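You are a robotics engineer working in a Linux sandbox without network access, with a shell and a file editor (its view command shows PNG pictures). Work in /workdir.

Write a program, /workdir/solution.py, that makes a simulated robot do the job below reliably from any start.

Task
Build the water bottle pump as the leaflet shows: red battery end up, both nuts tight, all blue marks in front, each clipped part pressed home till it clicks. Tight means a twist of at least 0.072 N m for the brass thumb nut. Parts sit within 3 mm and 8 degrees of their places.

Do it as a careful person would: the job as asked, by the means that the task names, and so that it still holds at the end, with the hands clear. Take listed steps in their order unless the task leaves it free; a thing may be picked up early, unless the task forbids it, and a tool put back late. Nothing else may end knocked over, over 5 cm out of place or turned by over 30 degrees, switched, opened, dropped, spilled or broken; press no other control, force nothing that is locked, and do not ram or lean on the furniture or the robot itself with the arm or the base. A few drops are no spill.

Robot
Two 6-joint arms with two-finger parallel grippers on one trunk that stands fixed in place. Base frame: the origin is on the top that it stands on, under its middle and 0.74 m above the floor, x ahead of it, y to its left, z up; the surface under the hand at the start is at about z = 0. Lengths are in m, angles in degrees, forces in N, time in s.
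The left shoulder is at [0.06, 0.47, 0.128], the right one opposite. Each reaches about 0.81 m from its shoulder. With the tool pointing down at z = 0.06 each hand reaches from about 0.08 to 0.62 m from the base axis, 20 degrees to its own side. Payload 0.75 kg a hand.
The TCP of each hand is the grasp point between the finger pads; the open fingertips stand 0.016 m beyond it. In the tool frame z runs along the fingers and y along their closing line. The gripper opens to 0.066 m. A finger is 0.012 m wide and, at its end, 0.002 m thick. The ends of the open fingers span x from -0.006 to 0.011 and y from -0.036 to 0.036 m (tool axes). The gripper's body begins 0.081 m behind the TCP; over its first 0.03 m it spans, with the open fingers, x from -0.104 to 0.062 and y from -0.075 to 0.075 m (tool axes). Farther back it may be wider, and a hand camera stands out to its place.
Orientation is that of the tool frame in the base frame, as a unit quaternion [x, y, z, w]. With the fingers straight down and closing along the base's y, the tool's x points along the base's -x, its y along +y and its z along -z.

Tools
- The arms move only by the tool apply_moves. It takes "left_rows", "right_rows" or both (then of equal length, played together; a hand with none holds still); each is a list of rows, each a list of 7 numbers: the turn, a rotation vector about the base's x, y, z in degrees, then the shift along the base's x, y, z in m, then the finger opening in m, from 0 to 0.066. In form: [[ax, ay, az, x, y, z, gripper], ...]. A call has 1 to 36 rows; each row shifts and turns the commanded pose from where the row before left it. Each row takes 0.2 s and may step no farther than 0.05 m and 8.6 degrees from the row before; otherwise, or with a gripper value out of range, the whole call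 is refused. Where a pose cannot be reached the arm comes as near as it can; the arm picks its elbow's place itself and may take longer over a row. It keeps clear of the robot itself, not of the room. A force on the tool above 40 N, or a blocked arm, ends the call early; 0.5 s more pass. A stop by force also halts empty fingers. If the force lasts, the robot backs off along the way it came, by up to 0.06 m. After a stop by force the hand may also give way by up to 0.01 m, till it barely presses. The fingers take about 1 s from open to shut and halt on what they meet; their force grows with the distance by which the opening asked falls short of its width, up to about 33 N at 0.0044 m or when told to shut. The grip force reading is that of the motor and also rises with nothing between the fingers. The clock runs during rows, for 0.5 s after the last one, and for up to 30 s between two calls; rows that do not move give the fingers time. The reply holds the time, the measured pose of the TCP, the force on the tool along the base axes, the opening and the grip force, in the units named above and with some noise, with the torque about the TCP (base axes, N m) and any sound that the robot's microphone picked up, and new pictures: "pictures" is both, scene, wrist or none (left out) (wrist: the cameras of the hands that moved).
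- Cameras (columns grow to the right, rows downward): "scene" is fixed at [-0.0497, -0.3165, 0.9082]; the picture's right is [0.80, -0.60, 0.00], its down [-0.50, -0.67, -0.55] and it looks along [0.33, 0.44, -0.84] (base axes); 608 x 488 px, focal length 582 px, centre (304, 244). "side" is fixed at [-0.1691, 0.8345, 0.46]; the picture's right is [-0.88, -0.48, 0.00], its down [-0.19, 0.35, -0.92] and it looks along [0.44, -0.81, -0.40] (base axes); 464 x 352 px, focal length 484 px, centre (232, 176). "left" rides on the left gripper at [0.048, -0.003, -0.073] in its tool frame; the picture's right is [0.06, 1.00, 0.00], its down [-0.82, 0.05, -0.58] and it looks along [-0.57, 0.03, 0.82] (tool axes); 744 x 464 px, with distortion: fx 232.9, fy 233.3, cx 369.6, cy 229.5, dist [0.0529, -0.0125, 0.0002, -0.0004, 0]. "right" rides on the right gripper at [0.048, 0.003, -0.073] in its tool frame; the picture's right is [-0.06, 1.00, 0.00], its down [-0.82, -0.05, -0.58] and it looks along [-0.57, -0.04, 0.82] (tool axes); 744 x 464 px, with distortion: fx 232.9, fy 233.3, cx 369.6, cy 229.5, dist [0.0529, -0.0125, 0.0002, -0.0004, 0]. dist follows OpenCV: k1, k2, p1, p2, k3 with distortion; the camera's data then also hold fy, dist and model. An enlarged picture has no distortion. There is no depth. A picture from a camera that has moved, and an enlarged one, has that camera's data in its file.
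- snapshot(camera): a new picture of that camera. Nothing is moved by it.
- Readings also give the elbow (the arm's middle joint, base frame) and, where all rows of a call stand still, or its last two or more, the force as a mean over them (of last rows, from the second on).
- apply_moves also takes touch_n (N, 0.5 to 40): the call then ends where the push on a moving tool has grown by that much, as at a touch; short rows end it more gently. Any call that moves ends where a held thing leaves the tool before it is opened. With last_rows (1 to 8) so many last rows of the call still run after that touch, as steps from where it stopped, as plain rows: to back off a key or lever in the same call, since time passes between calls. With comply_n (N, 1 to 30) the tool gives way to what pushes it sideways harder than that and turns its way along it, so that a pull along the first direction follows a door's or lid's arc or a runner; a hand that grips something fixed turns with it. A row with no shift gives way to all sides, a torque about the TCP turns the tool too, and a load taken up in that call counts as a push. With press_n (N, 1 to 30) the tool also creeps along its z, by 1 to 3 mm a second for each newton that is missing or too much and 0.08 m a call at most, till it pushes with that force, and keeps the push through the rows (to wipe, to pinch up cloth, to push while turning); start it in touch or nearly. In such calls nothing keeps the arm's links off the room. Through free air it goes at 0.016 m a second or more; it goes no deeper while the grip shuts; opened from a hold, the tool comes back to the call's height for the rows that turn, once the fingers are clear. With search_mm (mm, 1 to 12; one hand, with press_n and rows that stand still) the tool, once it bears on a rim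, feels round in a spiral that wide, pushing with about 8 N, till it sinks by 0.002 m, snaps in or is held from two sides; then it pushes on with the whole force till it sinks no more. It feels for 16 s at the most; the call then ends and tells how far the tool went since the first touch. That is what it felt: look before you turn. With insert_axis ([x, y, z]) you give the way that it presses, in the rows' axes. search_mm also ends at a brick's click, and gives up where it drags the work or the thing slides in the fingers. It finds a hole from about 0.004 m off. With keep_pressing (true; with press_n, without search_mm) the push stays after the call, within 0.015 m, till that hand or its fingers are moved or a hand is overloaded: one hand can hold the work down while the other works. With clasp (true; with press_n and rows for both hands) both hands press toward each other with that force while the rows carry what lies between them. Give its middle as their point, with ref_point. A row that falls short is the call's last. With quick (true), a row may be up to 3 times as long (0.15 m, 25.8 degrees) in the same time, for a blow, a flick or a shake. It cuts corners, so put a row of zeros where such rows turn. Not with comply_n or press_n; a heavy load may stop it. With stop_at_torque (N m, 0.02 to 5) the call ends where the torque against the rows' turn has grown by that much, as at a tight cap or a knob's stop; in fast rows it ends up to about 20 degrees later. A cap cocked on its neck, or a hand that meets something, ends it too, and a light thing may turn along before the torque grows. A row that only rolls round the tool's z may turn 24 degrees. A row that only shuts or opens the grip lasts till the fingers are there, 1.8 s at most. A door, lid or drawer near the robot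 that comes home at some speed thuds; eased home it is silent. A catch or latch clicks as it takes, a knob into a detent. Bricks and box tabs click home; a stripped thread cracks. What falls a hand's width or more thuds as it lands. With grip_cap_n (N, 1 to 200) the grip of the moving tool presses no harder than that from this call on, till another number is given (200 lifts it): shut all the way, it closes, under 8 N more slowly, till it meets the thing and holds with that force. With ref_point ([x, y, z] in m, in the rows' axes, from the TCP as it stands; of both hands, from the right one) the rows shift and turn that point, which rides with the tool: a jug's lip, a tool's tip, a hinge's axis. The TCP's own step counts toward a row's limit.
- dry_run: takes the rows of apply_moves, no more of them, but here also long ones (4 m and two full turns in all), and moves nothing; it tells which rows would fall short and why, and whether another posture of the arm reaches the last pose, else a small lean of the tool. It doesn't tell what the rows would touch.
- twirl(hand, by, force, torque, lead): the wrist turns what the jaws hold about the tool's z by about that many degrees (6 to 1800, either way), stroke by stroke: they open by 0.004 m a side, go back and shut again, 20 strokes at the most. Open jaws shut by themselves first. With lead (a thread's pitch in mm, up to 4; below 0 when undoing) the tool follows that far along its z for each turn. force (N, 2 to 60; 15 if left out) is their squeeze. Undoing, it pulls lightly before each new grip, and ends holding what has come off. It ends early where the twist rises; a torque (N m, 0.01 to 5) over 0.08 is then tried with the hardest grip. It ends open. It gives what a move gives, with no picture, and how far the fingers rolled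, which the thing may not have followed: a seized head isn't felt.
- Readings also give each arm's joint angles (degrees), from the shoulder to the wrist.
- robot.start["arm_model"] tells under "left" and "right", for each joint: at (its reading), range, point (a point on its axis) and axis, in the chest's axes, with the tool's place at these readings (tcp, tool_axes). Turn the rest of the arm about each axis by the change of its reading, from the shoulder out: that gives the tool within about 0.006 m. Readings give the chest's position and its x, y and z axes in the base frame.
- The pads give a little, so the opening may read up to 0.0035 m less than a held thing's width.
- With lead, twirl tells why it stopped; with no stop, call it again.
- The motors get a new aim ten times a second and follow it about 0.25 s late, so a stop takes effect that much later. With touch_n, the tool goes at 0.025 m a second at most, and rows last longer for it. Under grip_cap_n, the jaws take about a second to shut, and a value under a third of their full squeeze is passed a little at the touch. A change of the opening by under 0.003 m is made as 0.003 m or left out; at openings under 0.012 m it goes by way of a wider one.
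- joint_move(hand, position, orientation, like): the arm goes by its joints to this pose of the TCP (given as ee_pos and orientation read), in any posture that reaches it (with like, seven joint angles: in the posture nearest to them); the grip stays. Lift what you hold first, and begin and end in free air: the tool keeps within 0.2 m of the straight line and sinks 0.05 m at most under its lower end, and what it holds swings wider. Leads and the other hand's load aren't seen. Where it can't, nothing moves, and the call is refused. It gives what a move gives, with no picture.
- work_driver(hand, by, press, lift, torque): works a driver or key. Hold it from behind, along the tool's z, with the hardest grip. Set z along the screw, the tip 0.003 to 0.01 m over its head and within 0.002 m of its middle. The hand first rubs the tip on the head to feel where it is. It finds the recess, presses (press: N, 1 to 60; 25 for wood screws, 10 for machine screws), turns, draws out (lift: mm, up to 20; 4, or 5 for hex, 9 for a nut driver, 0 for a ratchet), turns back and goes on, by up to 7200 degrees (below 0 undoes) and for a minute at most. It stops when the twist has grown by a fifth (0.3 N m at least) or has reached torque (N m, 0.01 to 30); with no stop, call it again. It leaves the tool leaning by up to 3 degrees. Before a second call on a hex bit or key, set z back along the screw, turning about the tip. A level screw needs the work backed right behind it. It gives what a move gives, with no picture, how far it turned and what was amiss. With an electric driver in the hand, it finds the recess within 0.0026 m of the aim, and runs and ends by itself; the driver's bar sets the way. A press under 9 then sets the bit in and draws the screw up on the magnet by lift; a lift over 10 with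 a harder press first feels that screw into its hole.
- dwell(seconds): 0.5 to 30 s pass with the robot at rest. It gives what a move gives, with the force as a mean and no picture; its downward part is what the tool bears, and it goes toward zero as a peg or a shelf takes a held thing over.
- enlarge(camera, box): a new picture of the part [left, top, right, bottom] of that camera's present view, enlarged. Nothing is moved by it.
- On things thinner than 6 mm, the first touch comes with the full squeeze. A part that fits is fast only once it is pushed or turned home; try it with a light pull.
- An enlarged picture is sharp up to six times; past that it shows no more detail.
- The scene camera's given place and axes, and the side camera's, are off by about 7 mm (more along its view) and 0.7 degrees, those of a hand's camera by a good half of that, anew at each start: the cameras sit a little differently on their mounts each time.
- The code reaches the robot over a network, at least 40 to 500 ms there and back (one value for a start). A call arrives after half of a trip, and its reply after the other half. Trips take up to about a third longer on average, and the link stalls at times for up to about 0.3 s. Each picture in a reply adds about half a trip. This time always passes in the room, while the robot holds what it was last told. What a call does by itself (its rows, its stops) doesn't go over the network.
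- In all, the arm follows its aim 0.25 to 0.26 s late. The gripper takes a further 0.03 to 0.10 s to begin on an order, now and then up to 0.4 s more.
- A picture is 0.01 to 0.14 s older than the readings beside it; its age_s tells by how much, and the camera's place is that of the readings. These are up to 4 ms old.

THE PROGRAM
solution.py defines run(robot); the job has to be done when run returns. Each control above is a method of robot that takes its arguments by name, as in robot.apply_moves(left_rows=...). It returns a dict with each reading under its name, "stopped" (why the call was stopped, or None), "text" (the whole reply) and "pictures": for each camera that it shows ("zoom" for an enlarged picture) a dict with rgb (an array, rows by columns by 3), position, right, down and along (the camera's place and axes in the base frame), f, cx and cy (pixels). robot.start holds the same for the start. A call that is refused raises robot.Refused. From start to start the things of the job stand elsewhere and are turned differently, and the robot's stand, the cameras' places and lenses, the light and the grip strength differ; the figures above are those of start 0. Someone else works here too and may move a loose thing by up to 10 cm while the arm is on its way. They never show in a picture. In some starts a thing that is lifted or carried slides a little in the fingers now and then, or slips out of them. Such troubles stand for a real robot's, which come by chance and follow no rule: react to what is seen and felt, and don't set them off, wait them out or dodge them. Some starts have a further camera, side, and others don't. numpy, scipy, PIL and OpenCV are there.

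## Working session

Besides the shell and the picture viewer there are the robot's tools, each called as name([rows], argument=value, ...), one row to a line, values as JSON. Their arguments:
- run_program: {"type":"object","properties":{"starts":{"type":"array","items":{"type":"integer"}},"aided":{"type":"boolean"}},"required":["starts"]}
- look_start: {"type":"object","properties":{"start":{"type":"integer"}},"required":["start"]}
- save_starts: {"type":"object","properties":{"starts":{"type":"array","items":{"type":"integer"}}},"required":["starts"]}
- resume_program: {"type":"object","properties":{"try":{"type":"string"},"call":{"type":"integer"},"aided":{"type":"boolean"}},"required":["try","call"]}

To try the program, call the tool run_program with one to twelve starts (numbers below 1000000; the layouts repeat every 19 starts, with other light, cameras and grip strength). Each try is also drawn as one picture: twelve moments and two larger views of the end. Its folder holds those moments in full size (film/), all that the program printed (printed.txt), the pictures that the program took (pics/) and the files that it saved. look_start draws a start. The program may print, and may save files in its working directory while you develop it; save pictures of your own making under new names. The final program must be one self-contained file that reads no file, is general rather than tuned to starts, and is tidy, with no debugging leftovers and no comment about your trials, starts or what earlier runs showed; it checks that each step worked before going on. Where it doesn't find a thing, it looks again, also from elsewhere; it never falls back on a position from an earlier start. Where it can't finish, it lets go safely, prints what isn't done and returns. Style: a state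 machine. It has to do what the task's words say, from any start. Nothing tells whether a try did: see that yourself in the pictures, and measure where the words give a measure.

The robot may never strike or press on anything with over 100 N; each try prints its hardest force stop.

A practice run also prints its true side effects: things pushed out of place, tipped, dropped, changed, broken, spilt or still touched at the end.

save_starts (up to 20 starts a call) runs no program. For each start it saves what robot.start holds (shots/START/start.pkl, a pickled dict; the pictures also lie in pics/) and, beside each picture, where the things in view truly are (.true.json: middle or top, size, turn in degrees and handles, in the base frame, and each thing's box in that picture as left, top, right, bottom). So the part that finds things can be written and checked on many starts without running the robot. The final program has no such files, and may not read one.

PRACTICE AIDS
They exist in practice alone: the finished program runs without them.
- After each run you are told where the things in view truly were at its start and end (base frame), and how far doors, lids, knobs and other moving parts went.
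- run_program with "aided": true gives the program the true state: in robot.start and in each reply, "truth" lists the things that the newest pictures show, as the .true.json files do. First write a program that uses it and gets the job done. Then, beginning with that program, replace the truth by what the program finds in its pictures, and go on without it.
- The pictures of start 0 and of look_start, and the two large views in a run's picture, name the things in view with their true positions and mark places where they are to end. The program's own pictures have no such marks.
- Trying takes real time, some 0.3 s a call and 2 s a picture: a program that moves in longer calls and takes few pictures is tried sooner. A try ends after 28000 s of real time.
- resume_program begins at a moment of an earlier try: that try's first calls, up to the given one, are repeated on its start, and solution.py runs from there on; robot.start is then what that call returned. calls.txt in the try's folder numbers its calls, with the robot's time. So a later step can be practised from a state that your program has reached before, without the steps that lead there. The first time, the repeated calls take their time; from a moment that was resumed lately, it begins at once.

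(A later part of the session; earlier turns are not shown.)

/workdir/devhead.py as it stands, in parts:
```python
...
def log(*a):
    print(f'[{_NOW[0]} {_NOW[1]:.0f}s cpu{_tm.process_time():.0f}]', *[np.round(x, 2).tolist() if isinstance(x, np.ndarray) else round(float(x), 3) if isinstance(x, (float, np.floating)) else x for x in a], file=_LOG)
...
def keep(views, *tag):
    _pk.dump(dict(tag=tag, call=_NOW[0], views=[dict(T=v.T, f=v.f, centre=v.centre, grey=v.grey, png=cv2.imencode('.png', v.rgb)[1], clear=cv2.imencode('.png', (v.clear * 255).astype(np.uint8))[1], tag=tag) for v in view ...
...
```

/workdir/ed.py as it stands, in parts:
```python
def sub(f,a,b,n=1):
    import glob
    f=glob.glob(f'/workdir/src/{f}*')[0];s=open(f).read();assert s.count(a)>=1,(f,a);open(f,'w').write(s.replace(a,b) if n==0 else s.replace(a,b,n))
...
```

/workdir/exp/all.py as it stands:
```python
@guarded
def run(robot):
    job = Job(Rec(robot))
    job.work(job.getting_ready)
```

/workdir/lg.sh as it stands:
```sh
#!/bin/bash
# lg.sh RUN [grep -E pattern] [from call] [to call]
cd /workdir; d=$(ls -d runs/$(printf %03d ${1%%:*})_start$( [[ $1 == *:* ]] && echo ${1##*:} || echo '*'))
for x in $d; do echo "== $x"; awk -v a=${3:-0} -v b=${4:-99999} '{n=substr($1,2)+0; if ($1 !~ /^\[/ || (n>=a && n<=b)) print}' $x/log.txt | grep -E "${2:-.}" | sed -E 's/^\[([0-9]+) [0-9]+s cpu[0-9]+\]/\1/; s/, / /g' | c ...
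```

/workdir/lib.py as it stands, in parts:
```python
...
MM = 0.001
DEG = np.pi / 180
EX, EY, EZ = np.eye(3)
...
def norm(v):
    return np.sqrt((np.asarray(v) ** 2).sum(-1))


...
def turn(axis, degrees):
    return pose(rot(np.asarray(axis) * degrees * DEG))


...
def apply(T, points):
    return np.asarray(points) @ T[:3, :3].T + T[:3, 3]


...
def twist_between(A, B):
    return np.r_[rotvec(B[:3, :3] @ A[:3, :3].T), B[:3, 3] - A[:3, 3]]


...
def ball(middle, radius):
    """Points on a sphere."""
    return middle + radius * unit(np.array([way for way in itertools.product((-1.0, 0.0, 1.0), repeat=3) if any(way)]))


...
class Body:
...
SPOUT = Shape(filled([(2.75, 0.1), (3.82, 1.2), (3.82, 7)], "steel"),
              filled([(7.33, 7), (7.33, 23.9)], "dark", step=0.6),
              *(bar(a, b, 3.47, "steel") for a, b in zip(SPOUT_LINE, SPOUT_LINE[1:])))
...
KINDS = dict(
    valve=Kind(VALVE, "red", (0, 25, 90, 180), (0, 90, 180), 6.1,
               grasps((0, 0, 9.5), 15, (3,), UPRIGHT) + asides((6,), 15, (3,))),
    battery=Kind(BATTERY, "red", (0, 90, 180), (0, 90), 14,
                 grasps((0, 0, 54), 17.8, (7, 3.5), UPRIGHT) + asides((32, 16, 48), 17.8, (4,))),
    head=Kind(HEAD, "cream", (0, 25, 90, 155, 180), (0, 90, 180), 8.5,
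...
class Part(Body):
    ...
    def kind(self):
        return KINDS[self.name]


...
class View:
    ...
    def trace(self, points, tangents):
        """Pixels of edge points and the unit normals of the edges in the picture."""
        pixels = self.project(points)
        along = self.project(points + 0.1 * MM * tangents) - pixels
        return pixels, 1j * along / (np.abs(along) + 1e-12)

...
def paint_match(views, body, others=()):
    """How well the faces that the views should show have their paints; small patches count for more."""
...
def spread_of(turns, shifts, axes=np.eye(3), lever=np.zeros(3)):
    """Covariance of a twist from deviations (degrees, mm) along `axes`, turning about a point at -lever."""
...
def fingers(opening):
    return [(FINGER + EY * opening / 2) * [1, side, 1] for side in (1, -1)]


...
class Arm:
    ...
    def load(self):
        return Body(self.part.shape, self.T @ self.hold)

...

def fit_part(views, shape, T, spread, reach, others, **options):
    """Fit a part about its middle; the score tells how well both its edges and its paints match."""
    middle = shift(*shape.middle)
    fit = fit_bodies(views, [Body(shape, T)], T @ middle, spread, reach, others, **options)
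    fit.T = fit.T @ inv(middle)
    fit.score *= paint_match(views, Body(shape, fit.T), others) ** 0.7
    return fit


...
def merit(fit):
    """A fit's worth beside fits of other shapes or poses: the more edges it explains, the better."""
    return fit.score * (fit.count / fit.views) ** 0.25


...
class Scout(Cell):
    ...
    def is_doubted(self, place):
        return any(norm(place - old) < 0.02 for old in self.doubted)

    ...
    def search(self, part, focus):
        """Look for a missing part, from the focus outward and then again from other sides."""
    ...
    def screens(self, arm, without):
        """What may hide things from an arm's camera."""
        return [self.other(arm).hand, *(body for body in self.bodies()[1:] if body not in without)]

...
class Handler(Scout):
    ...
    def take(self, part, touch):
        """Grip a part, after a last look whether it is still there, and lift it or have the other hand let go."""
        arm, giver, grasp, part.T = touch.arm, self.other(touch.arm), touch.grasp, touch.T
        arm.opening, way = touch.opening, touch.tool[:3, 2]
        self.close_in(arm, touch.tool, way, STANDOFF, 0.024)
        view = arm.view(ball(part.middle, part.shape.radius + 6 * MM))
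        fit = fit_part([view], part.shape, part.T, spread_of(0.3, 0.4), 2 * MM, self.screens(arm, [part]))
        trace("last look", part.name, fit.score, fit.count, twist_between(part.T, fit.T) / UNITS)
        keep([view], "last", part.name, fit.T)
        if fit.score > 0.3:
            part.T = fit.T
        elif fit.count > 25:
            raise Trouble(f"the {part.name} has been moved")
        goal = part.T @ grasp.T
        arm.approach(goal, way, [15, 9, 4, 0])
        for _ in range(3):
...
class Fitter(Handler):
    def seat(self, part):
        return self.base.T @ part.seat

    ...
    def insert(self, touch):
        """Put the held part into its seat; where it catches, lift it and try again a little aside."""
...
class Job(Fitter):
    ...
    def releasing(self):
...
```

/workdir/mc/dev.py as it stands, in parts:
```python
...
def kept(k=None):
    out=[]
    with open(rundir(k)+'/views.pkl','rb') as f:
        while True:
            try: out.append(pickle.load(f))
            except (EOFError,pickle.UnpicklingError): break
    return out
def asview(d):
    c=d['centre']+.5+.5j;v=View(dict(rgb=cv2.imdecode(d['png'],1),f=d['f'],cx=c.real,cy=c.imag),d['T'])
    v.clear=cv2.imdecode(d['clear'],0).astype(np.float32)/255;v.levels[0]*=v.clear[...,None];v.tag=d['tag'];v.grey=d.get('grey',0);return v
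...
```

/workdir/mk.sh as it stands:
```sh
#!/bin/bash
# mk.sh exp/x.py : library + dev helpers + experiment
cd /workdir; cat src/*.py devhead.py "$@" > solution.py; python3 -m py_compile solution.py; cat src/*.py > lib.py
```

```bash
cd /workdir && export OMP_NUM_THREADS=1 OPENBLAS_NUM_THREADS=1 && cat ed.py && python3 - <<'EOF'
from ed import sub
sub('j_','''    def square_up(self, part):
''','''    def has_swivelled(self, arm):
        """Tell whether the spout seems to have turned about its stem in the fingers."""
        view, T = arm.view(ball(arm.load.middle, SPOUT.radius + 7 * MM)), arm.load.T
        spread = spread_of([0.3, 0.3, 1.5], 0.2, T[:3, :3], arm.load.middle - T[:3, 3])
        fits = [fit_part([view], SPOUT, T @ turn(EZ, yaw), spread, 0, []) for yaw in np.linspace(-10, 10, 9)]
        trace("swivel", twist_between(self.seat(arm.part), max(fits, key=merit).T)[2] / DEG, np.array([merit(fit) for fit in fits]))
        keep([view], "swivel", "spout", max(fits, key=merit).T)
        return abs(twist_between(self.seat(arm.part), max(fits, key=merit).T)[2]) > 3.5 * DEG

    def square_up(self, part):
''')
sub('k_','''    def releasing(self):
        arm, part = self.holder, self.part
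        if part.kind.pushes:
''','''    def releasing(self):
        """A part that clips in is pressed home first, but for a spout that has yet to be turned the right way."""
        arm, part = self.holder, self.part
        askew = part.name == "spout" and not part.pushed and self.has_swivelled(arm)
        if part.kind.pushes and not askew:
''')
EOF
W=200 ./lg.sh 54:154 . 234 330 | grep -v "approach" | head -70;  W=200 ./lg.sh 54:164 . 170 250 | grep -v "approach" | head -60
```

```text
def sub(f,a,b,n=1):
    import glob
    f=glob.glob(f'/workdir/src/{f}*')[0];s=open(f).read();assert s.count(a)>=1,(f,a);open(f,'w').write(s.replace(a,b) if n==0 else s.replace(a,b,n))
def between(f,a,z,b):
    import glob
    f=glob.glob(f'/workdir/src/{f}*')[0];s=open(f).read();i=s.index(a);j=s.index(z,i) if z else len(s);open(f,'w').write(s[:i]+b+s[j:])
== runs/054_start154
234 pump 0.751 967 [-0.06 -0.09 -1.03 0.38 -0.63 1.01] [0.0 0.0 1.07 0.19 -0.55 -0.88]
234 RESULT head 0.762 [-12.69 -5.68 -0.23 -0.18 -0.6 2.05]
234 STATE clipping head 
240   sink 4.0 [0.85 -0.59 0.16] [0.5 -1.7 6.0] 
241   sink 4.0 [1.27 -1.15 0.09] [1.6 -1.6 10.3] 
242   sink 6.5 [1.21 -1.05 0.05] [1.4 -1.4 12.4] 
243   press 8 [0.69 -0.35 0.1] [-1.5 2.6 8.2] 
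244   press 14 [0.57 -0.02 -0.05] [-1.3 0.5 14.2] 
245   press 20 [0.5 0.18 -0.13] [-2.3 0.4 17.7] 
246   press 25 [0.63 0.39 -0.3] [0.5 -1.3 20.3] 
247    > apply_moves {} None ["left joints allow a turn about the tool's z of: [310.0 -30.0]" 'heard: snap']
247   press 30 [1.03 0.09 -1.2] [1.8 -3.4 25.8] snap
248 STATE going_on head 
248 STATE locating motor 
252 fits [0.4 0.41 0.15 0.42]
252 inspect motor 0.407 [0.24 -0.44 -0.68] [224.7 424.07 11.26] [-1.0 -0.0 0.0]
252 STATE taking motor 
252 plan motor 4.73 l(23,41 t30@40 x@130 p90 c0.55 o2.5) l(22,11 t0@-170 x@-20 p90 c0.55 o7.0) l(22,11 t45@-20 x@-20 p45 c0.0 o7.0) l(34,9 t45@-90 x@90 p45 c0.0 o3.0)
256 last look motor 0.573 184 [0.1 0.08 -0.03 -0.35 0.01 0.31]
260 TROUBLE the left arm has fallen short
260 STATE recovering motor 
261    > dwell {'seconds': 0.5} None []
263    > dwell {'seconds': 0.5} None []
263 STATE locating motor 
264    > joint_move {'hand': 'left'} None []
268 fits [0.41 0.41 0.36 0.41]
268 inspect motor 0.387 [0.38 0.26 -0.63] [224.73 424.33 10.9] [-0.88 0.48 0.0]
270 identify motor 0.228 1 0.542 [144.0 425.91 1.02]
270 identify motor 0.511 1 0.535 [238.29 317.52 56.46]
270 identified motor
270 TROUBLE the motor was not where it was expected
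270 STATE recovering motor 
271    > dwell {'seconds': 0.5} None []
272    > dwell {'seconds': 0.5} None []
272 STATE locating motor 
276 fits [0.1 0.19 0.14]
276 inspect motor 0.197 [19.98 -14.39 -10.53] [256.96 297.8 27.32] [0.18 0.0 0.98]
278 identify motor 0.3 1 0.224 [142.78 459.44 10.33]
278 identify motor 0.236 1 0.512 [147.28 423.39 2.57]
280 identify motor 0.442 1 0.867 [307.68 182.26 3.9]
280 identified motor
280 TROUBLE the motor was not where it was expected
280 STATE recovering motor 
281    > dwell {'seconds': 0.5} None []
282    > dwell {'seconds': 0.5} None []
282 STATE locating motor 
286 fits [0.06 0.34 0.18]
286 inspect motor 0.336 [-11.02 -14.68 -2.11] [296.59 172.14 20.65] [0.04 0.15 0.99]
288 identify motor 0.555 1 0.274 [305.36 179.01 4.78]
288 identified motor
288 TROUBLE the motor was not where it was expected
288 STATE recovering motor 
289    > dwell {'seconds': 0.5} None []
290    > dwell {'seconds': 0.5} None []
290 STATE locating motor 
294 fits [0.16 0.23 0.22]
294 inspect motor 0.222 [-11.18 0.32 -4.77] [294.86 180.01 19.39] [0.19 -0.07 0.98]
296 identify motor 0.362 1 0.162 [339.97 114.25 20.3]
296 identify motor 0.616 1 0.522 [300.09 179.59 18.95]
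296 identified motor
296 TROUBLE the motor was not where it was expected
296 STATE recovering motor 
297    > dwell {'seconds': 0.5} None []
298    > dwell {'seconds': 0.5} None []
298 STATE locating motor 
302 fits [0.13 0.26 0.24]
302 inspect motor 0.246 [3.66 -3.28 -31.59] [302.82 175.84 6.73] [-0.0 0.0 1.0]
304 identify motor 0.352 1 0.552 [235.6 293.18 42.49]
304 identify motor 0.386 1 0.387 [337.72 113.96 18.29]
== runs/054_start164
173   sink 4.0 [-0.26 0.49 0.01] [-3.4 6.2 3.2] 
174   sink 4.0 [-0.18 0.31 0.02] [-3.8 7.4 6.2] 
175   sink 6.5 [-0.13 0.16 -0.09] [0.2 -3.3 10.3] 
177 STATE locating head 
181 fits [0.75 0.75 0.76]
181 inspect head 0.748 [0.02 -0.24 -0.38] [246.85 65.16 21.72] [-1.0 0.0 -0.0]
181 STATE taking head 
181 plan head 1.946 l(25,7 t45@-100 x@80 p45 c0.0 o7.0) l(34,5 t45@-105 x@-105 p45 c0.0 o3.0)
187 last look head 0.274 336 [-0.12 0.02 0.1 -0.07 0.06 -0.03]
187 TROUBLE the head has been moved
187 STATE recovering head 
188    > dwell {'seconds': 0.5} None []
190    > dwell {'seconds': 0.5} None []
190 STATE locating head 
194 fits [0.77 0.77 0.78]
194 inspect head 0.766 [0.15 -0.15 -0.22] [247.0 65.01 21.5] [-1.0 0.0 -0.0]
194 STATE taking head 
194 plan head 2.134 l(25,7 t45@-100 x@80 p45 c0.0 o7.0) l(34,5 t45@-105 x@-105 p45 c0.0 o3.0)
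198 last look head 0.248 337 [-0.13 0.02 -0.19 -0.24 0.05 0.4]
198 TROUBLE the head has been moved
198 STATE recovering head 
199    > dwell {'seconds': 0.5} None []
201    > dwell {'seconds': 0.5} None []
201 STATE locating head 
205 fits [0.74 0.75 0.75]
205 inspect head 0.763 [-0.22 0.1 0.27] [246.78 65.12 21.77] [-1.0 0.0 -0.0]
205 STATE taking head 
205 plan head 2.569 l(25,7 t45@-100 x@80 p45 c0.0 o7.0) l(34,5 t45@-105 x@-105 p45 c0.0 o3.0)
210 last look head 0.243 338 [-0.14 0.02 0.01 -0.25 0.1 -0.09]
210 TROUBLE the head has been moved
210 STATE recovering head 
211    > dwell {'seconds': 0.5} None []
213    > dwell {'seconds': 0.5} None []
213 STATE locating head 
218 fits [0.71 0.72 0.72]
218 inspect head 0.715 [0.11 0.01 -0.0] [246.89 65.12 21.76] [-1.0 0.0 -0.0]
218 STATE taking head 
218 plan head 2.834 l(25,7 t45@-100 x@80 p45 c0.0 o7.0) l(34,5 t45@-105 x@-105 p45 c0.0 o3.0)
223 last look head 0.25 337 [-0.13 0.02 -0.06 -0.09 0.03 -0.07]
223 TROUBLE the head has been moved
223 STATE recovering head 
224    > dwell {'seconds': 0.5} None []
226    > dwell {'seconds': 0.5} None []
226 STATE locating head 
231 fits [0.7 0.7 0.73]
231 inspect head 0.702 [0.06 -0.07 -0.15] [246.95 65.06 21.62] [-1.0 0.0 0.0]
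231 STATE taking head 
231 plan head 3.188 l(25,7 t45@-100 x@80 p45 c0.0 o7.0) l(34,5 t45@-105 x@-105 p45 c0.0 o3.0)
236 last look head 0.237 337 [-0.12 0.02 0.03 -0.09 -0.0 -0.03]
236 TROUBLE the head has been moved
236 STATE recovering head 
237    > dwell {'seconds': 0.5} None []
239    > dwell {'seconds': 0.5} None []
239 STATE locating head 
244 fits [0.71 0.72 0.73]
244 inspect head 0.732 [0.03 -0.08 0.16] [246.98 64.98 21.77] [-1.0 0.0 -0.0]
244 STATE taking head 
244 plan head 3.189 r(25,7 t0@-100 x@-100 p90 c0.0 o7.0) r(16,-12 t0@0 x@180 p90 c0.0 o7.0) r(16,-12 t45@-180 x@-0 p45 c0.0 o7.0) r(34,4 t45@90 x@90 p45 c0.0 o3.0)
249 last look head 0.639 238 [0.02 -0.0 -0.14 -0.21 -0.41 0.06]
```

```bash
cd /workdir && export OMP_NUM_THREADS=1 OPENBLAS_NUM_THREADS=1 && python3 sh2.py 54:164@187/last 54:154@268,302/inspect; W=200 ./lg.sh 54:154 . 304 345 | grep -v "approach" | head -30; cat src/g_find.py | sed -n 140,330p
```

```text
== runs/054_start154
304 identify motor 0.352 1 0.552 [235.6 293.18 42.49]
304 identify motor 0.386 1 0.387 [337.72 113.96 18.29]
304 identify motor 0.236 1 0.714 [383.87 212.16 47.74]
304 identify motor 0.29 1 0.614 [325.08 -5.62 22.13]
304 identify motor 0.337 1 0.498 [304.67 -21.33 47.74]
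306 identify motor 0.252 1 0.292 [303.62 -19.83 8.12]
306 identify motor 0.464 1 0.04 [423.25 -68.77 21.64]
306 identify motor 0.251 1 0.296 [319.67 -15.48 7.64]
308 identify motor 0.555 1 0.512 [211.5 439.49 12.62]
308 identified motor
308 TROUBLE the motor was not where it was expected
308 STATE recovering motor 
309    > dwell {'seconds': 0.5} None []
310    > dwell {'seconds': 0.5} None []
310 STATE locating motor 
314 fits [0.39 0.15 0.4 0.4]
314 inspect motor 0.392 [0.74 -0.68 -1.6] [224.7 423.94 11.09] [-1.0 -0.0 0.0]
314 STATE taking motor 
314 plan motor 5.832 l(24,41 t42@148 x@-62 p50 c0.55 o2.5) l(22,11 t40@-20 x@160 p50 c0.55 o7.0) l(22,11 t45@-20 x@-20 p45 c0.0 o7.0) l(34,9 t45@-90 x@90 p45 c0.0 o3.0)
318 last look motor 0.557 163 [-0.15 -0.13 -0.05 -0.55 0.24 -0.05]
323 gripped 22.9 24.0 30.9
325 hold motor [1.0 0.94 0.83] 0.719 116 [0.4 -0.29 0.12 0.42 -0.22 0.39] 22.9
325 STATE carrying motor 
325 plan motor 2.975 held l(22,11 t40@-19 x@160 p50 c0 o7.0) l(22,11 t45@-20 x@-20 p45 c0.0 o7.0) l(34,9 t45@-90 x@90 p45 c0.0 o3.0)
328 hold motor [1.0 0.96 0.83] 0.653 117 [0.13 -0.01 0.04 -0.0 -0.07 -0.02] 22.9
332   sink 4.0 [-0.3 -0.43 -0.43] [-0.9 2.2 6.1] snap
333   sink 4.0 [-0.12 -0.67 -0.42] [-2.9 3.4 11.1] snap
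334   sink 6.5 [0.23 -1.68 -0.9] [-5.1 10.9 14.2] snap
336 STATE locating motor 

def settled(views, shape, fit, others):
    """The fit again, but level, if the part as good as lies or stands level."""
    up = fit.T[2, :3]
    level = unit(up * (np.abs(up) > 0.12))
    if shape is SPOUT or angle(up, level) < 1e-3:
        return fit
    T = shift(*apply(fit.T, shape.middle)) @ pose(fit.T[:3, :3] @ swing(level, up)) @ shift(*-shape.middle)
    again = fit_part(views, shape, T, spread_of([0.02, 0.02, 2], 1), 0, others)
    return again if again.score > 0.93 * fit.score else fit


def in_line(body, eye, target, radius):
    """Whether a body may hide some of a ball round the target."""
    ray = unit(target - eye)
    along = np.clip((body.middle - eye) @ ray, 0, norm(target - eye))
    return norm(body.middle - eye - along * ray) < body.shape.radius + radius


TILES = [(x, y, 0) for y, way in ((0.26, 1), (0, -1), (-0.26, 1)) for x in (-0.19, -0.04, 0.11)[::way]]
SLANTS = [EZ, *(rot(EZ * way * DEG) @ unit(np.array([-0.5, 0, 1])) for way in (0, 120, 240))]
# An elbow bent farther than this brings the hand close to its own upper arm.
FOLDED = 150 * DEG


class Scout(Cell):
    """A cell that can find its parts."""

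    def nearest_arm(self, target):
        return min(self.arms, key=lambda arm: norm(target - arm.chain.shoulder))

    def look(self, arm, target, radius, distance, cost, leans=STEEP):
        """A view of a ball round the target; `cost` rates the camera's attitudes and its directions from the target."""
        self.park(self.other(arm))
        obstacles = self.obstacles(arm=arm)
        for farther in (0, 0.04, 0.1):
            poses, q = self.viewpoints(arm, target, distance + farther, leans)
            costs = cost(poses[:, :3, :3], unit((poses @ arm.calibration.mount)[:, :3, 3] - target))
            costs += 0.15 * np.abs(q - arm.q).max(1) + 4 * np.maximum(q[:, 2] - FOLDED, 0) + arm.snag_costs(poses)
            q = q[np.argsort(costs)[:150]]
            if self.travel(arm, (goal for goal in q if obstacles.arm_gap(arm, goal) > 0.012), must=farther == 0.1):
                return arm.view(ball(target, radius))

    def overlook(self, target, slant=EZ):
        """A wide view of the table round the target."""
        return self.look(self.nearest_arm(target), target, 0.105, 0.38,
                         lambda R, ways: 2 * norm(ways - slant) - 0.7 * np.abs(R[:, 1, 1]))

    def is_doubted(self, place):
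        return any(norm(place - old) < 0.02 for old in self.doubted)

    def identify(self, views, choosy=True):
        """Give the missing parts the poses that best explain spots in the views; if `choosy`, not at doubted places."""
        keep(views, "identify", [(p.name, p.T) for p in self.parts], self.frame)
        for cue, size in CUES.items():
            tried = []
            while len(tried) < 12 and (missing := {part.name: part for part in self.missing() if part.kind.cue == cue}):
                known = self.bodies()
                marks = {view: unexplained(view, cue, self.frame, known) for view in views}
                spots = [(strength * view.centrality(pixel), view, pixel) for view in views
                         for strength, pixel in clues(marks[view], size * floor_scale(view, self.frame))
                         if not any(view is old and abs(pixel - old_pixel) < 25 for old, old_pixel in tried)]
                if not spots:
                    break
                _, view, pixel = max(spots, key=lambda spot: spot[0])
                tried.append((view, pixel))
                ordered, rated = sorted(views, key=lambda other: other is not view), []
                for part in missing.values():
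                    fit = recognise(ordered, part.kind, self.frame, known, view.ray(pixel))
                    body = Body(part.shape, fit.T)
                    if fit.score > 0.2 and not (choosy and fit.score < 0.55 and self.is_doubted(body.middle)):
                        share = explained_share(view, marks[view], pixel, body)
                        trace("identify", part.name, fit.score, fit.views, share, fit.T[:3, 3] / MM)
                        fit.score *= 0.6 + 0.4 * share if cue or share > 0.1 else 0
                        rated.append((merit(fit) * (1 + share), fit, part))
                if rated:
                    _, fit, part = max(rated, key=lambda rating: rating[0])
                    if fit.score > 0.32:
                        trace("identified", part.name)
                        part.T, part.mark_seen = fit.T, False

    def missing(self):
        return [part for part in self.parts if part.T is None]

    def survey(self):
        self.identify([self.overlook(apply(self.frame, tile)) for tile in TILES])
        self.fence(CLUTTER)

    def search(self, part, focus):
        """Look for a missing part, from the focus outward and then again from other sides."""
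        tiles = sorted(apply(self.frame, TILES), key=lambda tile: norm(tile - focus))
        for slant in SLANTS:
            for target in [focus * [1, 1, 0], *tiles]:
                self.identify([self.overlook(target, slant)], choosy=slant is SLANTS[0])
                if part.T is not None:
                    return
        raise Trouble(f"the {part.name} is nowhere to be seen")

    def screens(self, arm, without):
        """What may hide things from an arm's camera."""
        return [self.other(arm).hand, *(body for body in self.bodies()[1:] if body not in without)]

    def close_ups(self, arm, body, target, radius, steep=True):
        """Two views, from well apart, of a ball round the target, with as little as may be hiding the body."""
        leans, slope = (STEEP, 0.83) if steep else (SHALLOW, 0.45)
        screens = [other for other in self.screens(arm, [body])
                   if norm(other.middle - body.middle) < other.shape.radius + 0.1]
        points = apply(body.T, body.shape.hull[::len(body.shape.hull) // 9])
        views = []

        def cost(R, ways):
            eyes, spots = np.repeat(target + 0.25 * ways, len(points), axis=0), np.tile(points, (len(ways), 1))
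            hidden = np.zeros(len(spots), bool)
            for screen in screens:
                hidden |= screen.hides(spots, eyes)
            return (3 * hidden.reshape(len(ways), -1).mean(1) + 1.5 * np.abs(ways[:, 2] - slope)
                    + sum(2.2 * np.maximum(0.83 - norm(np.cross(ways, unit(view.eye - target))), 0) for view in views))

        for _ in range(2):
            views.append(self.look(arm, target, radius, 0.11 + 1.6 * radius, cost, leans))
        return views

    def close_fit(self, views, part):
        """The best fit of a part to two close views; where none is good, the part may lean against something."""
        def afresh(leaning):
            return [recognise(pair, part.kind, self.frame, others, unit(part.middle - pair[0].eye), leaning)
                    for pair in (views, views[::-1])]

        others = self.bodies([part])
        fits = [fit_part(views, part.shape, part.T, spread_of(10, 4), 6 * MM, others[1:], guesses=12), *afresh(False)]
        if not any(fit.views == 2 and fit.score > 0.45 for fit in fits):
            fits += [fit for fit in afresh(True) if fit.views == 2 and fit.score > 0.4]
        trace("fits", np.array([f.score for f in fits]))
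        return settled(views, part.shape, max(fits, key=lambda fit: merit(fit) * fit.views ** 0.25), others[1:])

    def inspect(self, part):
        """Measure a loose part's pose closely, anew if it is off the pictures' middle; seek it if it is gone."""
        for _ in range(3):
            middle, arm = part.middle, self.nearest_arm(part.middle)
            views = self.close_ups(arm, part, middle, part.shape.radius + 0.012)
            fit = self.close_fit(views, part)
            trace("inspect", part.name, fit.score, (apply(fit.T, part.shape.middle) - middle) / MM, apply(fit.T, part.shape.middle) / MM, fit.T[2, :3])
            keep(views, "inspect", part.name, fit.T)
            if fit.score < (0.28 if self.is_doubted(middle) else 0.4):
                part.T, self.doubted = None, [*self.doubted, middle]
                self.search(part, middle)
                raise Trouble(f"the {part.name} was not where it was expected")
            part.T = fit.T
            if fit.views == 2 and norm(part.middle - middle) < 0.015:
                break
        if part.name == "shell":
            self.find_mark(arm, part, views)

    def find_mark(self, arm, part, views):
        """The shell looks the same four ways round but for its blue mark, which may be out of sight."""
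        sides, part.mark_seen = [side for side in (part.T, part.T @ turn(EZ, 180)) if side[2, 0] < 0.5], False
        for aside, side in itertools.product((0, 40, -40), sides):
            outward = -side[:3, 0]
            face = part.middle + SHELL.high[0] * outward
            view = max(views, key=lambda view: unit(view.eye - face) @ outward)
            if aside or unit(view.eye - face) @ outward < 0.3:
                slant = unit(rot(EZ * aside * DEG) @ outward + EZ)
                view = self.look(arm, face, 0.07, 0.25, lambda R, ways: 2 * norm(ways - slant))
            for T in (side, side @ SHELL_TURNS[1]):
                blue = likeness(view.colours(apply(T, SHELL_MARK)), "blue").mean()
                trace("mark", blue, unit(view.eye - face) @ outward)
                keep([view], "mark", part.name, T)
                if blue > 0.3:
                    part.T, part.mark_seen = T, True
                    return
            if len(sides) == 1:
                return
```

View /workdir/v/a.png

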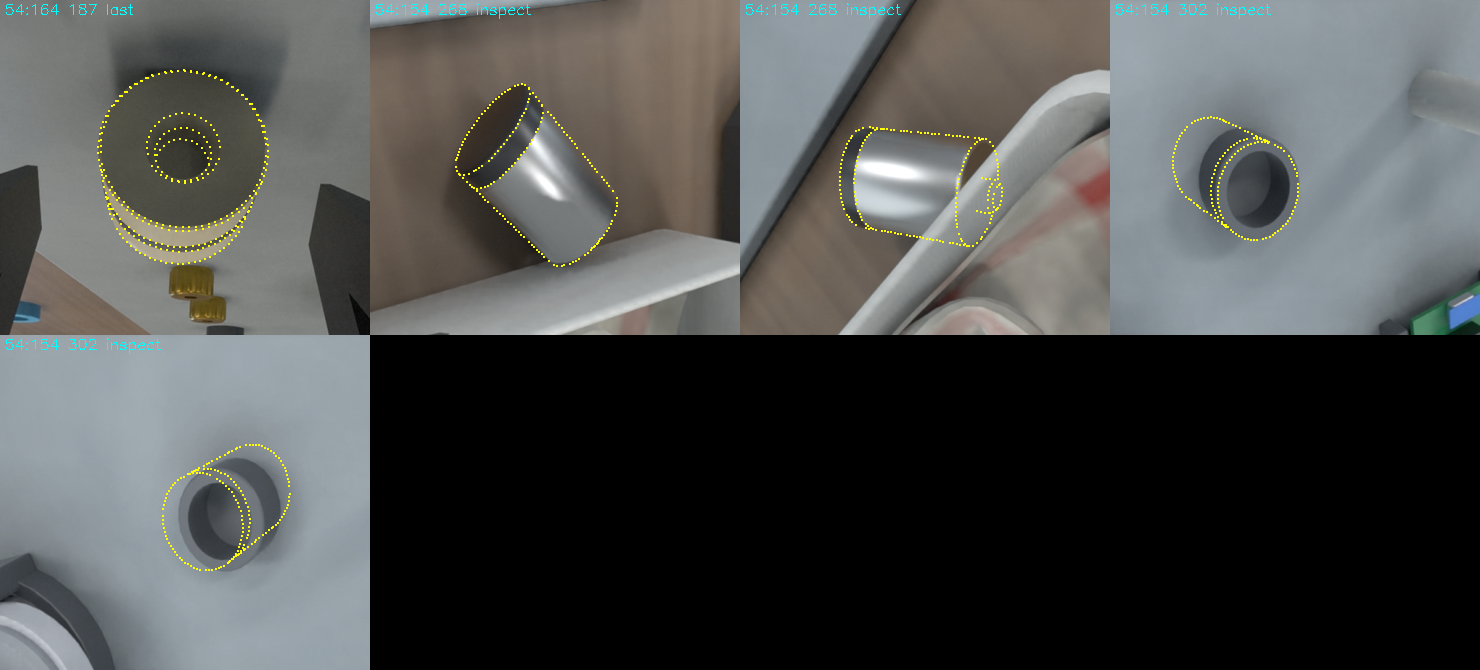

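```bash
cd /workdir && export OMP_NUM_THREADS=1 OPENBLAS_NUM_THREADS=1 && cat > t48.py <<'EOF'
from dev import *
import re
for d in sorted(glob.glob('runs/04[4578]_*')+glob.glob('runs/05[1-9]_*')):
    if not os.path.exists(d+'/log.txt'): continue
    L=open(d+'/log.txt').read()
    M=[m for m in re.finditer(r'\[(\d+) [^\]]*\] last look (\w+) (\S+) (\d+)',L) if float(m[3])<=0.33]
    if not M: continue
    K={k['call']:k for k in kept(d) if k['tag'][0]=='last'}
    for m in M:
        k=K[int(m[1])];v=asview(k['views'][0]);sh=KINDS[m[2]].shape;T=k['tag'][2]
        p=paint_match([v],Body(sh,T))
        n=re.search(r'inspect '+m[2]+r' (\S+) (\[.*?\]) (\[.*?\])',L[m.end():])
        print(d[6:],m[1],m[2],m[3],m[4],'paint %.2f edge %.2f'%(p,float(m[3])/max(p,1e-3)**.7),'next',n and (n[1],n[2]))
EOF
python3 t48.py; grep -h "inspect" runs/04[4578]_*/log.txt runs/05[1-9]_*/log.txt | python3 -c "
import sys,re,numpy as np
for l in sys.stdin:
    m=re.search(r'inspect (\w+) (\S+) (\[.*?\])',l)
    if m and .25<float(m[2])<.4 and np.linalg.norm(eval(m[3]))<4: print(l.strip()[:150])
"
```

```text
44_start86 84 valve 0.0 0 paint 0.42 edge 0.00 next ('0.0', '[0.0, 0.0, 0.0]')
44_start87 168 head 0.277 162 paint 0.97 edge 0.28 next ('0.738', '[0.32, 0.72, 0.74]')
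44_start89 92 valve 0.0 89 paint 0.00 edge 0.00 next ('0.0', '[0.0, 0.0, 0.0]')
44_start89 112 valve 0.0 15 paint 0.00 edge 0.00 next None
45_start101 86 valve 0.0 98 paint 0.00 edge 0.00 next ('0.0', '[0.0, 0.0, 0.0]')
45_start104 416 nut 0.0 125 paint 0.00 edge 0.00 next ('0.0', '[0.0, 0.0, 0.0]')
47_start105 84 valve 0.0 0 paint 0.41 edge 0.00 next None
47_start105 470 nut 0.0 126 paint 0.00 edge 0.00 next ('0.0', '[0.0, 0.0, 0.0]')
47_start108 855 ring 0.0 326 paint 0.00 edge 0.00 next ('0.0', '[0.0, 0.0, 0.0]')
47_start112 492 nut 0.328 91 paint 0.56 edge 0.49 next ('0.702', '[0.69, 0.7, 0.7]')
48_start125 85 valve 0.0 100 paint 0.00 edge 0.00 next ('0.0', '[0.0, 0.0, 0.0]')
51_start142 162 head 0.0 343 paint 0.00 edge 0.00 next ('0.0', '[0.0, 0.0, 0.0]')
51_start142 681 motor 0.301 202 paint 0.93 edge 0.32 next None
53_start143 85 valve 0.0 0 paint 0.40 edge 0.00 next None
53_start143 204 head 0.0 340 paint 0.00 edge 0.00 next ('0.0', '[-1.12, 2.71, -8.05]')
53_start144 166 head 0.263 162 paint 0.99 edge 0.26 next ('0.727', '[-4.22, -0.67, 5.22]')
53_start148 267 motor 0.308 156 paint 0.31 edge 0.70 next ('0.569', '[-0.22, 0.21, -0.32]')
53_start148 417 spacer 0.287 117 paint 0.30 edge 0.66 next ('0.547', '[-0.13, 0.1, 0.02]')
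54_start155 88 valve 0.0 99 paint 0.00 edge 0.00 next ('0.0', '[1.48, -2.55, 2.46]')
54_start162 84 valve 0.315 32 paint 0.71 edge 0.40 next None
54_start163 163 head 0.066 239 paint 0.46 edge 0.11 next ('0.341', '[-3.6, -1.03, 5.02]')
54_start164 187 head 0.274 336 paint 0.27 edge 0.69 next ('0.766', '[0.15, -0.15, -0.22]')
54_start164 198 head 0.248 337 paint 0.25 edge 0.66 next ('0.763', '[-0.22, 0.1, 0.27]')
54_start164 210 head 0.243 338 paint 0.23 edge 0.68 next ('0.715', '[0.11, 0.01, -0.0]')
54_start164 223 head 0.25 337 paint 0.24 edge 0.69 next ('0.702', '[0.06, -0.07, -0.15]')
54_start164 236 head 0.237 337 paint 0.22 edge 0.68 next ('0.732', '[0.03, -0.08, 0.16]')
[160 321s cpu27] inspect head 0.273 [0.28, 0.28, 0.01] [0.12, 0.56, 0.04] [-0.42, -0.0, 0.91]
[162 312s cpu26] inspect head 0.276 [0.28, 0.14, 0.0] [0.23, -0.49, 0.09] [-0.0, -0.0, 1.0]
[158 305s cpu29] inspect head 0.251 [0.25, 0.14, 0.0] [-0.67, 0.33, -1.02] [-0.0, -0.0, 1.0]
[573 1040s cpu71] inspect shell 0.275 [0.1, 0.17, 0.28] [-35.72, -1.69, 6.6] [0.97, -0.23, -0.0]
[278 545s cpu51] inspect motor 0.291 [0.29, 0.17, 0.18] [-4.75, 3.1, 4.52] [0.45, 0.1, -0.89]
[369 691s cpu66] inspect motor 0.268 [0.27, 0.23, 0.19] [-2.04, -2.0, 6.08] [0.53, 0.09, -0.85]
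[678 1187s cpu124] inspect motor 0.308 [0.31, 0.22, 0.2] [-1.44, -1.57, 4.57] [0.56, 0.03, -0.83]
[204 381s cpu40] inspect motor 0.327 [0.8, -0.52, -3.45] [409.97, 341.72, 19.19] [-1.0, -0.0, 0.0]
[268 521s cpu45] inspect motor 0.387 [0.38, 0.26, -0.63] [224.73, 424.33, 10.9] [-0.88, 0.48, 0.0]
[314 621s cpu69] inspect motor 0.392 [0.74, -0.68, -1.6] [224.7, 423.94, 11.09] [-1.0, -0.0, 0.0]
```

```bash
cd /workdir && export OMP_NUM_THREADS=1 OPENBLAS_NUM_THREADS=1 && python3 - <<'EOF'
from ed import sub
sub('g_','''def fit_part(views, shape, T, spread, reach, others, **options):
    """Fit a part about its middle; the score tells how well both its edges and its paints match."""
''','''def fit_part(views, shape, T, spread, reach, others, paint_weight=0.7, **options):
    """Fit a part about its middle; the score tells how well both its edges and its paints match."""
''')
sub('g_','''Body(shape, fit.T), others) ** 0.7
''','''Body(shape, fit.T), others) ** paint_weight
''')
sub('i_','''        fit = fit_part([view], part.shape, part.T, spread_of(0.3, 0.4), 2 * MM, self.screens(arm, [part]))
''','''        fit = fit_part([view], part.shape, part.T, spread_of(0.3, 0.4), 2 * MM, self.screens(arm, [part]),
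                       paint_weight=0.3)
''')
sub('g_','''            if fit.score < (0.28 if self.is_doubted(middle) else 0.4):
''','''            confirmed = self.is_doubted(middle) or norm(apply(fit.T, part.shape.middle) - middle) < 1.2 * MM
            if fit.score < (0.28 if confirmed else 0.4):
''')
EOF
W=220 ./lg.sh 54:154 . 252 262; python3 - <<'EOF'
import sys; sys.path.insert(0,'/workdir')
from dev import *
R=load('54:154')
print(R[260][2]['text'][:900]); print(R[259][2]['left_joint angles'])
EOF
W=220 ./lg.sh 54:165 . 775 860 | grep -v approach | head -70
```

```text
== runs/054_start154
252 fits [0.4 0.41 0.15 0.42]
252 inspect motor 0.407 [0.24 -0.44 -0.68] [224.7 424.07 11.26] [-1.0 -0.0 0.0]
252 STATE taking motor 
252 plan motor 4.73 l(23,41 t30@40 x@130 p90 c0.55 o2.5) l(22,11 t0@-170 x@-20 p90 c0.55 o7.0) l(22,11 t45@-20 x@-20 p45 c0.0 o7.0) l(34,9 t45@-90 x@90 p45 c0.0 o3.0)
255   approach 24.0 [-0.33 -1.42 -0.2] [0.45 0.27 -0.56] [-1.3 3.0 -0.3]
256 last look motor 0.573 184 [0.1 0.08 -0.03 -0.35 0.01 0.31]
257   approach 15.0 [0.64 -0.56 0.01] [-0.23 0.13 -0.13] [-1.4 1.7 -0.6]
258   approach 9.0 [-0.79 -0.76 -0.02] [-0.21 0.35 -0.18] [-1.9 1.8 0.0]
259   approach 4.0 [-0.26 0.38 1.21] [-0.26 0.4 0.02] [-1.6 3.0 0.1]
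260 TROUBLE the left arm has fallen short
260 STATE recovering motor 
261    > dwell {'seconds': 0.5} None []
time_s: 506.7
left_ee_pos: [0.2287, 0.4251, 0.0236]
left_orientation: [0.382, 0.894, 0.222, 0.079]
left_contact_force: [-0.7, 0.8, 1.2]
left_ft_torque: [0.07, 0.06, 0.0]
left_grip_width: 0.0289
left_grip_force: 0.2
left_joint angles: [46.4, -18.2, 0.0, 158.4, -37.6, 48.4, 27.6]
left_elbow: [0.034, 0.4968, 0.432]
left hand out of reach, approached as far as the arm can: row 1 (row 1: the arm would meet the robot's body; short by 0.006 m and 0.0 degrees)
right_ee_pos: [0.2927, -0.468, 0.2521]
right_orientation: [-0.018, 0.999, -0.043, -0.011]
right_contact_force: [0.3, -0.2, 0.1]
right_ft_torque: [0.0, -0.05, 0.11]
right_grip_width: 0.066
right_grip_force: 0.0
right_joint angles: [4.7, -22.7, 0.0, 108.3, -4.9, 96.1, 2.1]
right_elbow: [-0.0009, -0.4749, 0.4279]
left joints allow a turn about the tool's z of: [10.0, 0.0]
chest position: [0.0001, 0.0, 0.1281]
chest axes: [[1.0, 0.0, 0.0], [0.
[46.4, -18.6, 0.0, 158.4, -37.2, 49.1, 27.3]
== runs/054_start165
779 fits [0.06 0.2 0.23]
779 inspect spout 0.228 [-4.82 -43.54 -4.65] [316.04 214.44 24.38] [-0.74 -0.01 -0.68]
781 identify spout 0.348 1 0.28 [315.21 185.77 6.84]
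781 identify spout 0.295 1 0.429 [257.3 299.99 10.99]
781 identify spout 0.291 1 0.0 [393.08 270.61 2.3]
781 identify spout 0.445 1 0.657 [394.71 269.36 4.64]
781 identified spout
781 TROUBLE the spout was not where it was expected
781 STATE recovering spout 
782    > dwell {'seconds': 0.5} None []
783    > dwell {'seconds': 0.5} None []
783 STATE locating spout 
787 fits [0.12 0.23 0.15]
787 inspect spout 0.231 [-45.54 24.4 2.87] [379.0 290.99 37.14] [-0.04 0.0 1.0]
789 identify spout 0.27 1 0.245 [476.26 347.52 -2.55]
789 identify spout 0.257 1 0.244 [476.26 347.52 -2.39]
789 identify spout 0.254 1 0.246 [476.33 352.81 -3.74]
793 identify spout 0.234 1 0.526 [391.37 267.19 10.75]
793 identify spout 0.348 1 0.0 [314.17 196.31 45.7]
793 identify spout 0.217 1 0.0 [251.88 312.75 8.26]
795 identify spout 0.385 1 0.12 [380.25 67.58 8.81]
797 identify spout 0.331 1 0.469 [320.5 65.33 6.94]
797 identify spout 0.361 1 0.142 [314.74 175.55 6.82]
797 identify spout 0.339 1 0.553 [313.94 177.3 6.64]
797 identify spout 0.363 1 0.256 [309.67 173.35 14.04]
797 identify spout 0.32 1 0.798 [391.66 215.66 12.99]
800 identify spout 0.253 1 0.469 [113.76 369.54 -0.72]
800 identify spout 0.284 1 0.0 [196.16 452.95 0.57]
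805 identify spout 0.557 1 0.999 [400.1 -206.87 7.48]
805 identified spout
805 TROUBLE the spout was not where it was expected
805 STATE recovering spout 
806    > dwell {'seconds': 0.5} None []
807    > dwell {'seconds': 0.5} None []
807 STATE locating spout 
811 fits [0.48 0.56 0.69]
811 inspect spout 0.691 [0.1 0.26 5.19] [398.68 -172.08 36.78] [-0.01 0.02 1.0]
811 STATE taking spout 
811 plan spout 1.674 r(40,-22 t46@90 x@89 p45 c0.0 o7.0) r(35,9 t45@89 x@89 p45 c0.0 o3.0)
814 last look spout 0.756 182 [-0.03 -0.1 -0.1 -0.02 -0.03 0.24]
819 gripped 5.9 6.9 33.1
820    > apply_moves {} stopped in row 4 (right hand): the held thing left the tool; the commanded pose is now the measured one ["right joints allow a turn about the tool's z of: [100.0 -240.0]" 'stopped in row 4 (right 
820 TROUBLE stopped in row 4 (right hand): the held thing left the tool; the commanded pose is now the measured one
820 STATE recovering spout 
821    > dwell {'seconds': 0.5} None []
822    > dwell {'seconds': 1.2} None []
822 STATE locating spout 
823    > joint_move {'hand': 'right'} None []
825 identify spout 0.538 1 0.999 [401.08 -204.07 2.27]
825 identified spout
829 fits [0.34 0.62 0.62]
829 inspect spout 0.622 [-1.84 -1.41 9.01] [398.3 -172.66 37.71] [-0.03 -0.17 0.99]
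829 STATE taking spout 
829 plan spout 2.009 r(40,-21 t35@92 x@-92 p45 c0.0 o7.0) r(35,10 t45@89 x@-91 p45 c0.0 o3.0)
832 last look spout 0.496 214 [-0.03 -0.23 0.01 0.11 0.25 0.23]
838 gripped 5.9 6.9 33.6
840 hold spout [1.0 0.9 0.83] 0.449 139 [0.03 0.55 0.29 -0.22 0.16 -0.35] 5.9
840 STATE carrying spout 
840 plan spout 1.4 held r(35,10 t46@89 x@-91 p46 c0 o3.0)
847 gauge spout [1.0 0.92 0.83] 0.579 510 [-1.17 0.29 -0.13 -0.35 -0.76 -0.03] 5.9
847 pump 0.671 474 [-0.05 0.01 -1.34 0.63 -0.03 0.02] [0.0 0.0 -0.59 -0.34 -0.59 0.03]
851   sink 4.0 [0.59 0.09 9.45] [3.8 5.5 1.6] 
852   sink 4.0 [-0.1 -1.01 4.92] [4.9 8.7 2.1] 
853   sink 4.925 [0.63 0.06 2.22] [3.9 8.2 3.4] 
854   sink 4.0 [0.94 1.04 2.2] [3.9 6.7 5.5] 
855   sink 6.5 [0.9 1.33 2.18] [4.0 5.8 5.5] 
855 sunk spout 0 2.183
855 STATE releasing spout 
856   press 8 [-0.39 -0.84 -0.24] [-1.5 -0.8 8.7] 
```

```bash
cd /workdir && export OMP_NUM_THREADS=1 OPENBLAS_NUM_THREADS=1 && ./mk.sh exp/all.py && cp -r src src_ctx15a && python3 final.py; df -h /workdir | tail -1
```

```text
unused: ['_', 'run']
undefined: []
local unused distance {'far'}
local unused cost {'R'}
2409 lines; 0 over 120; longest 120
/dev/vda        252G   46G   36G  57% /
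```

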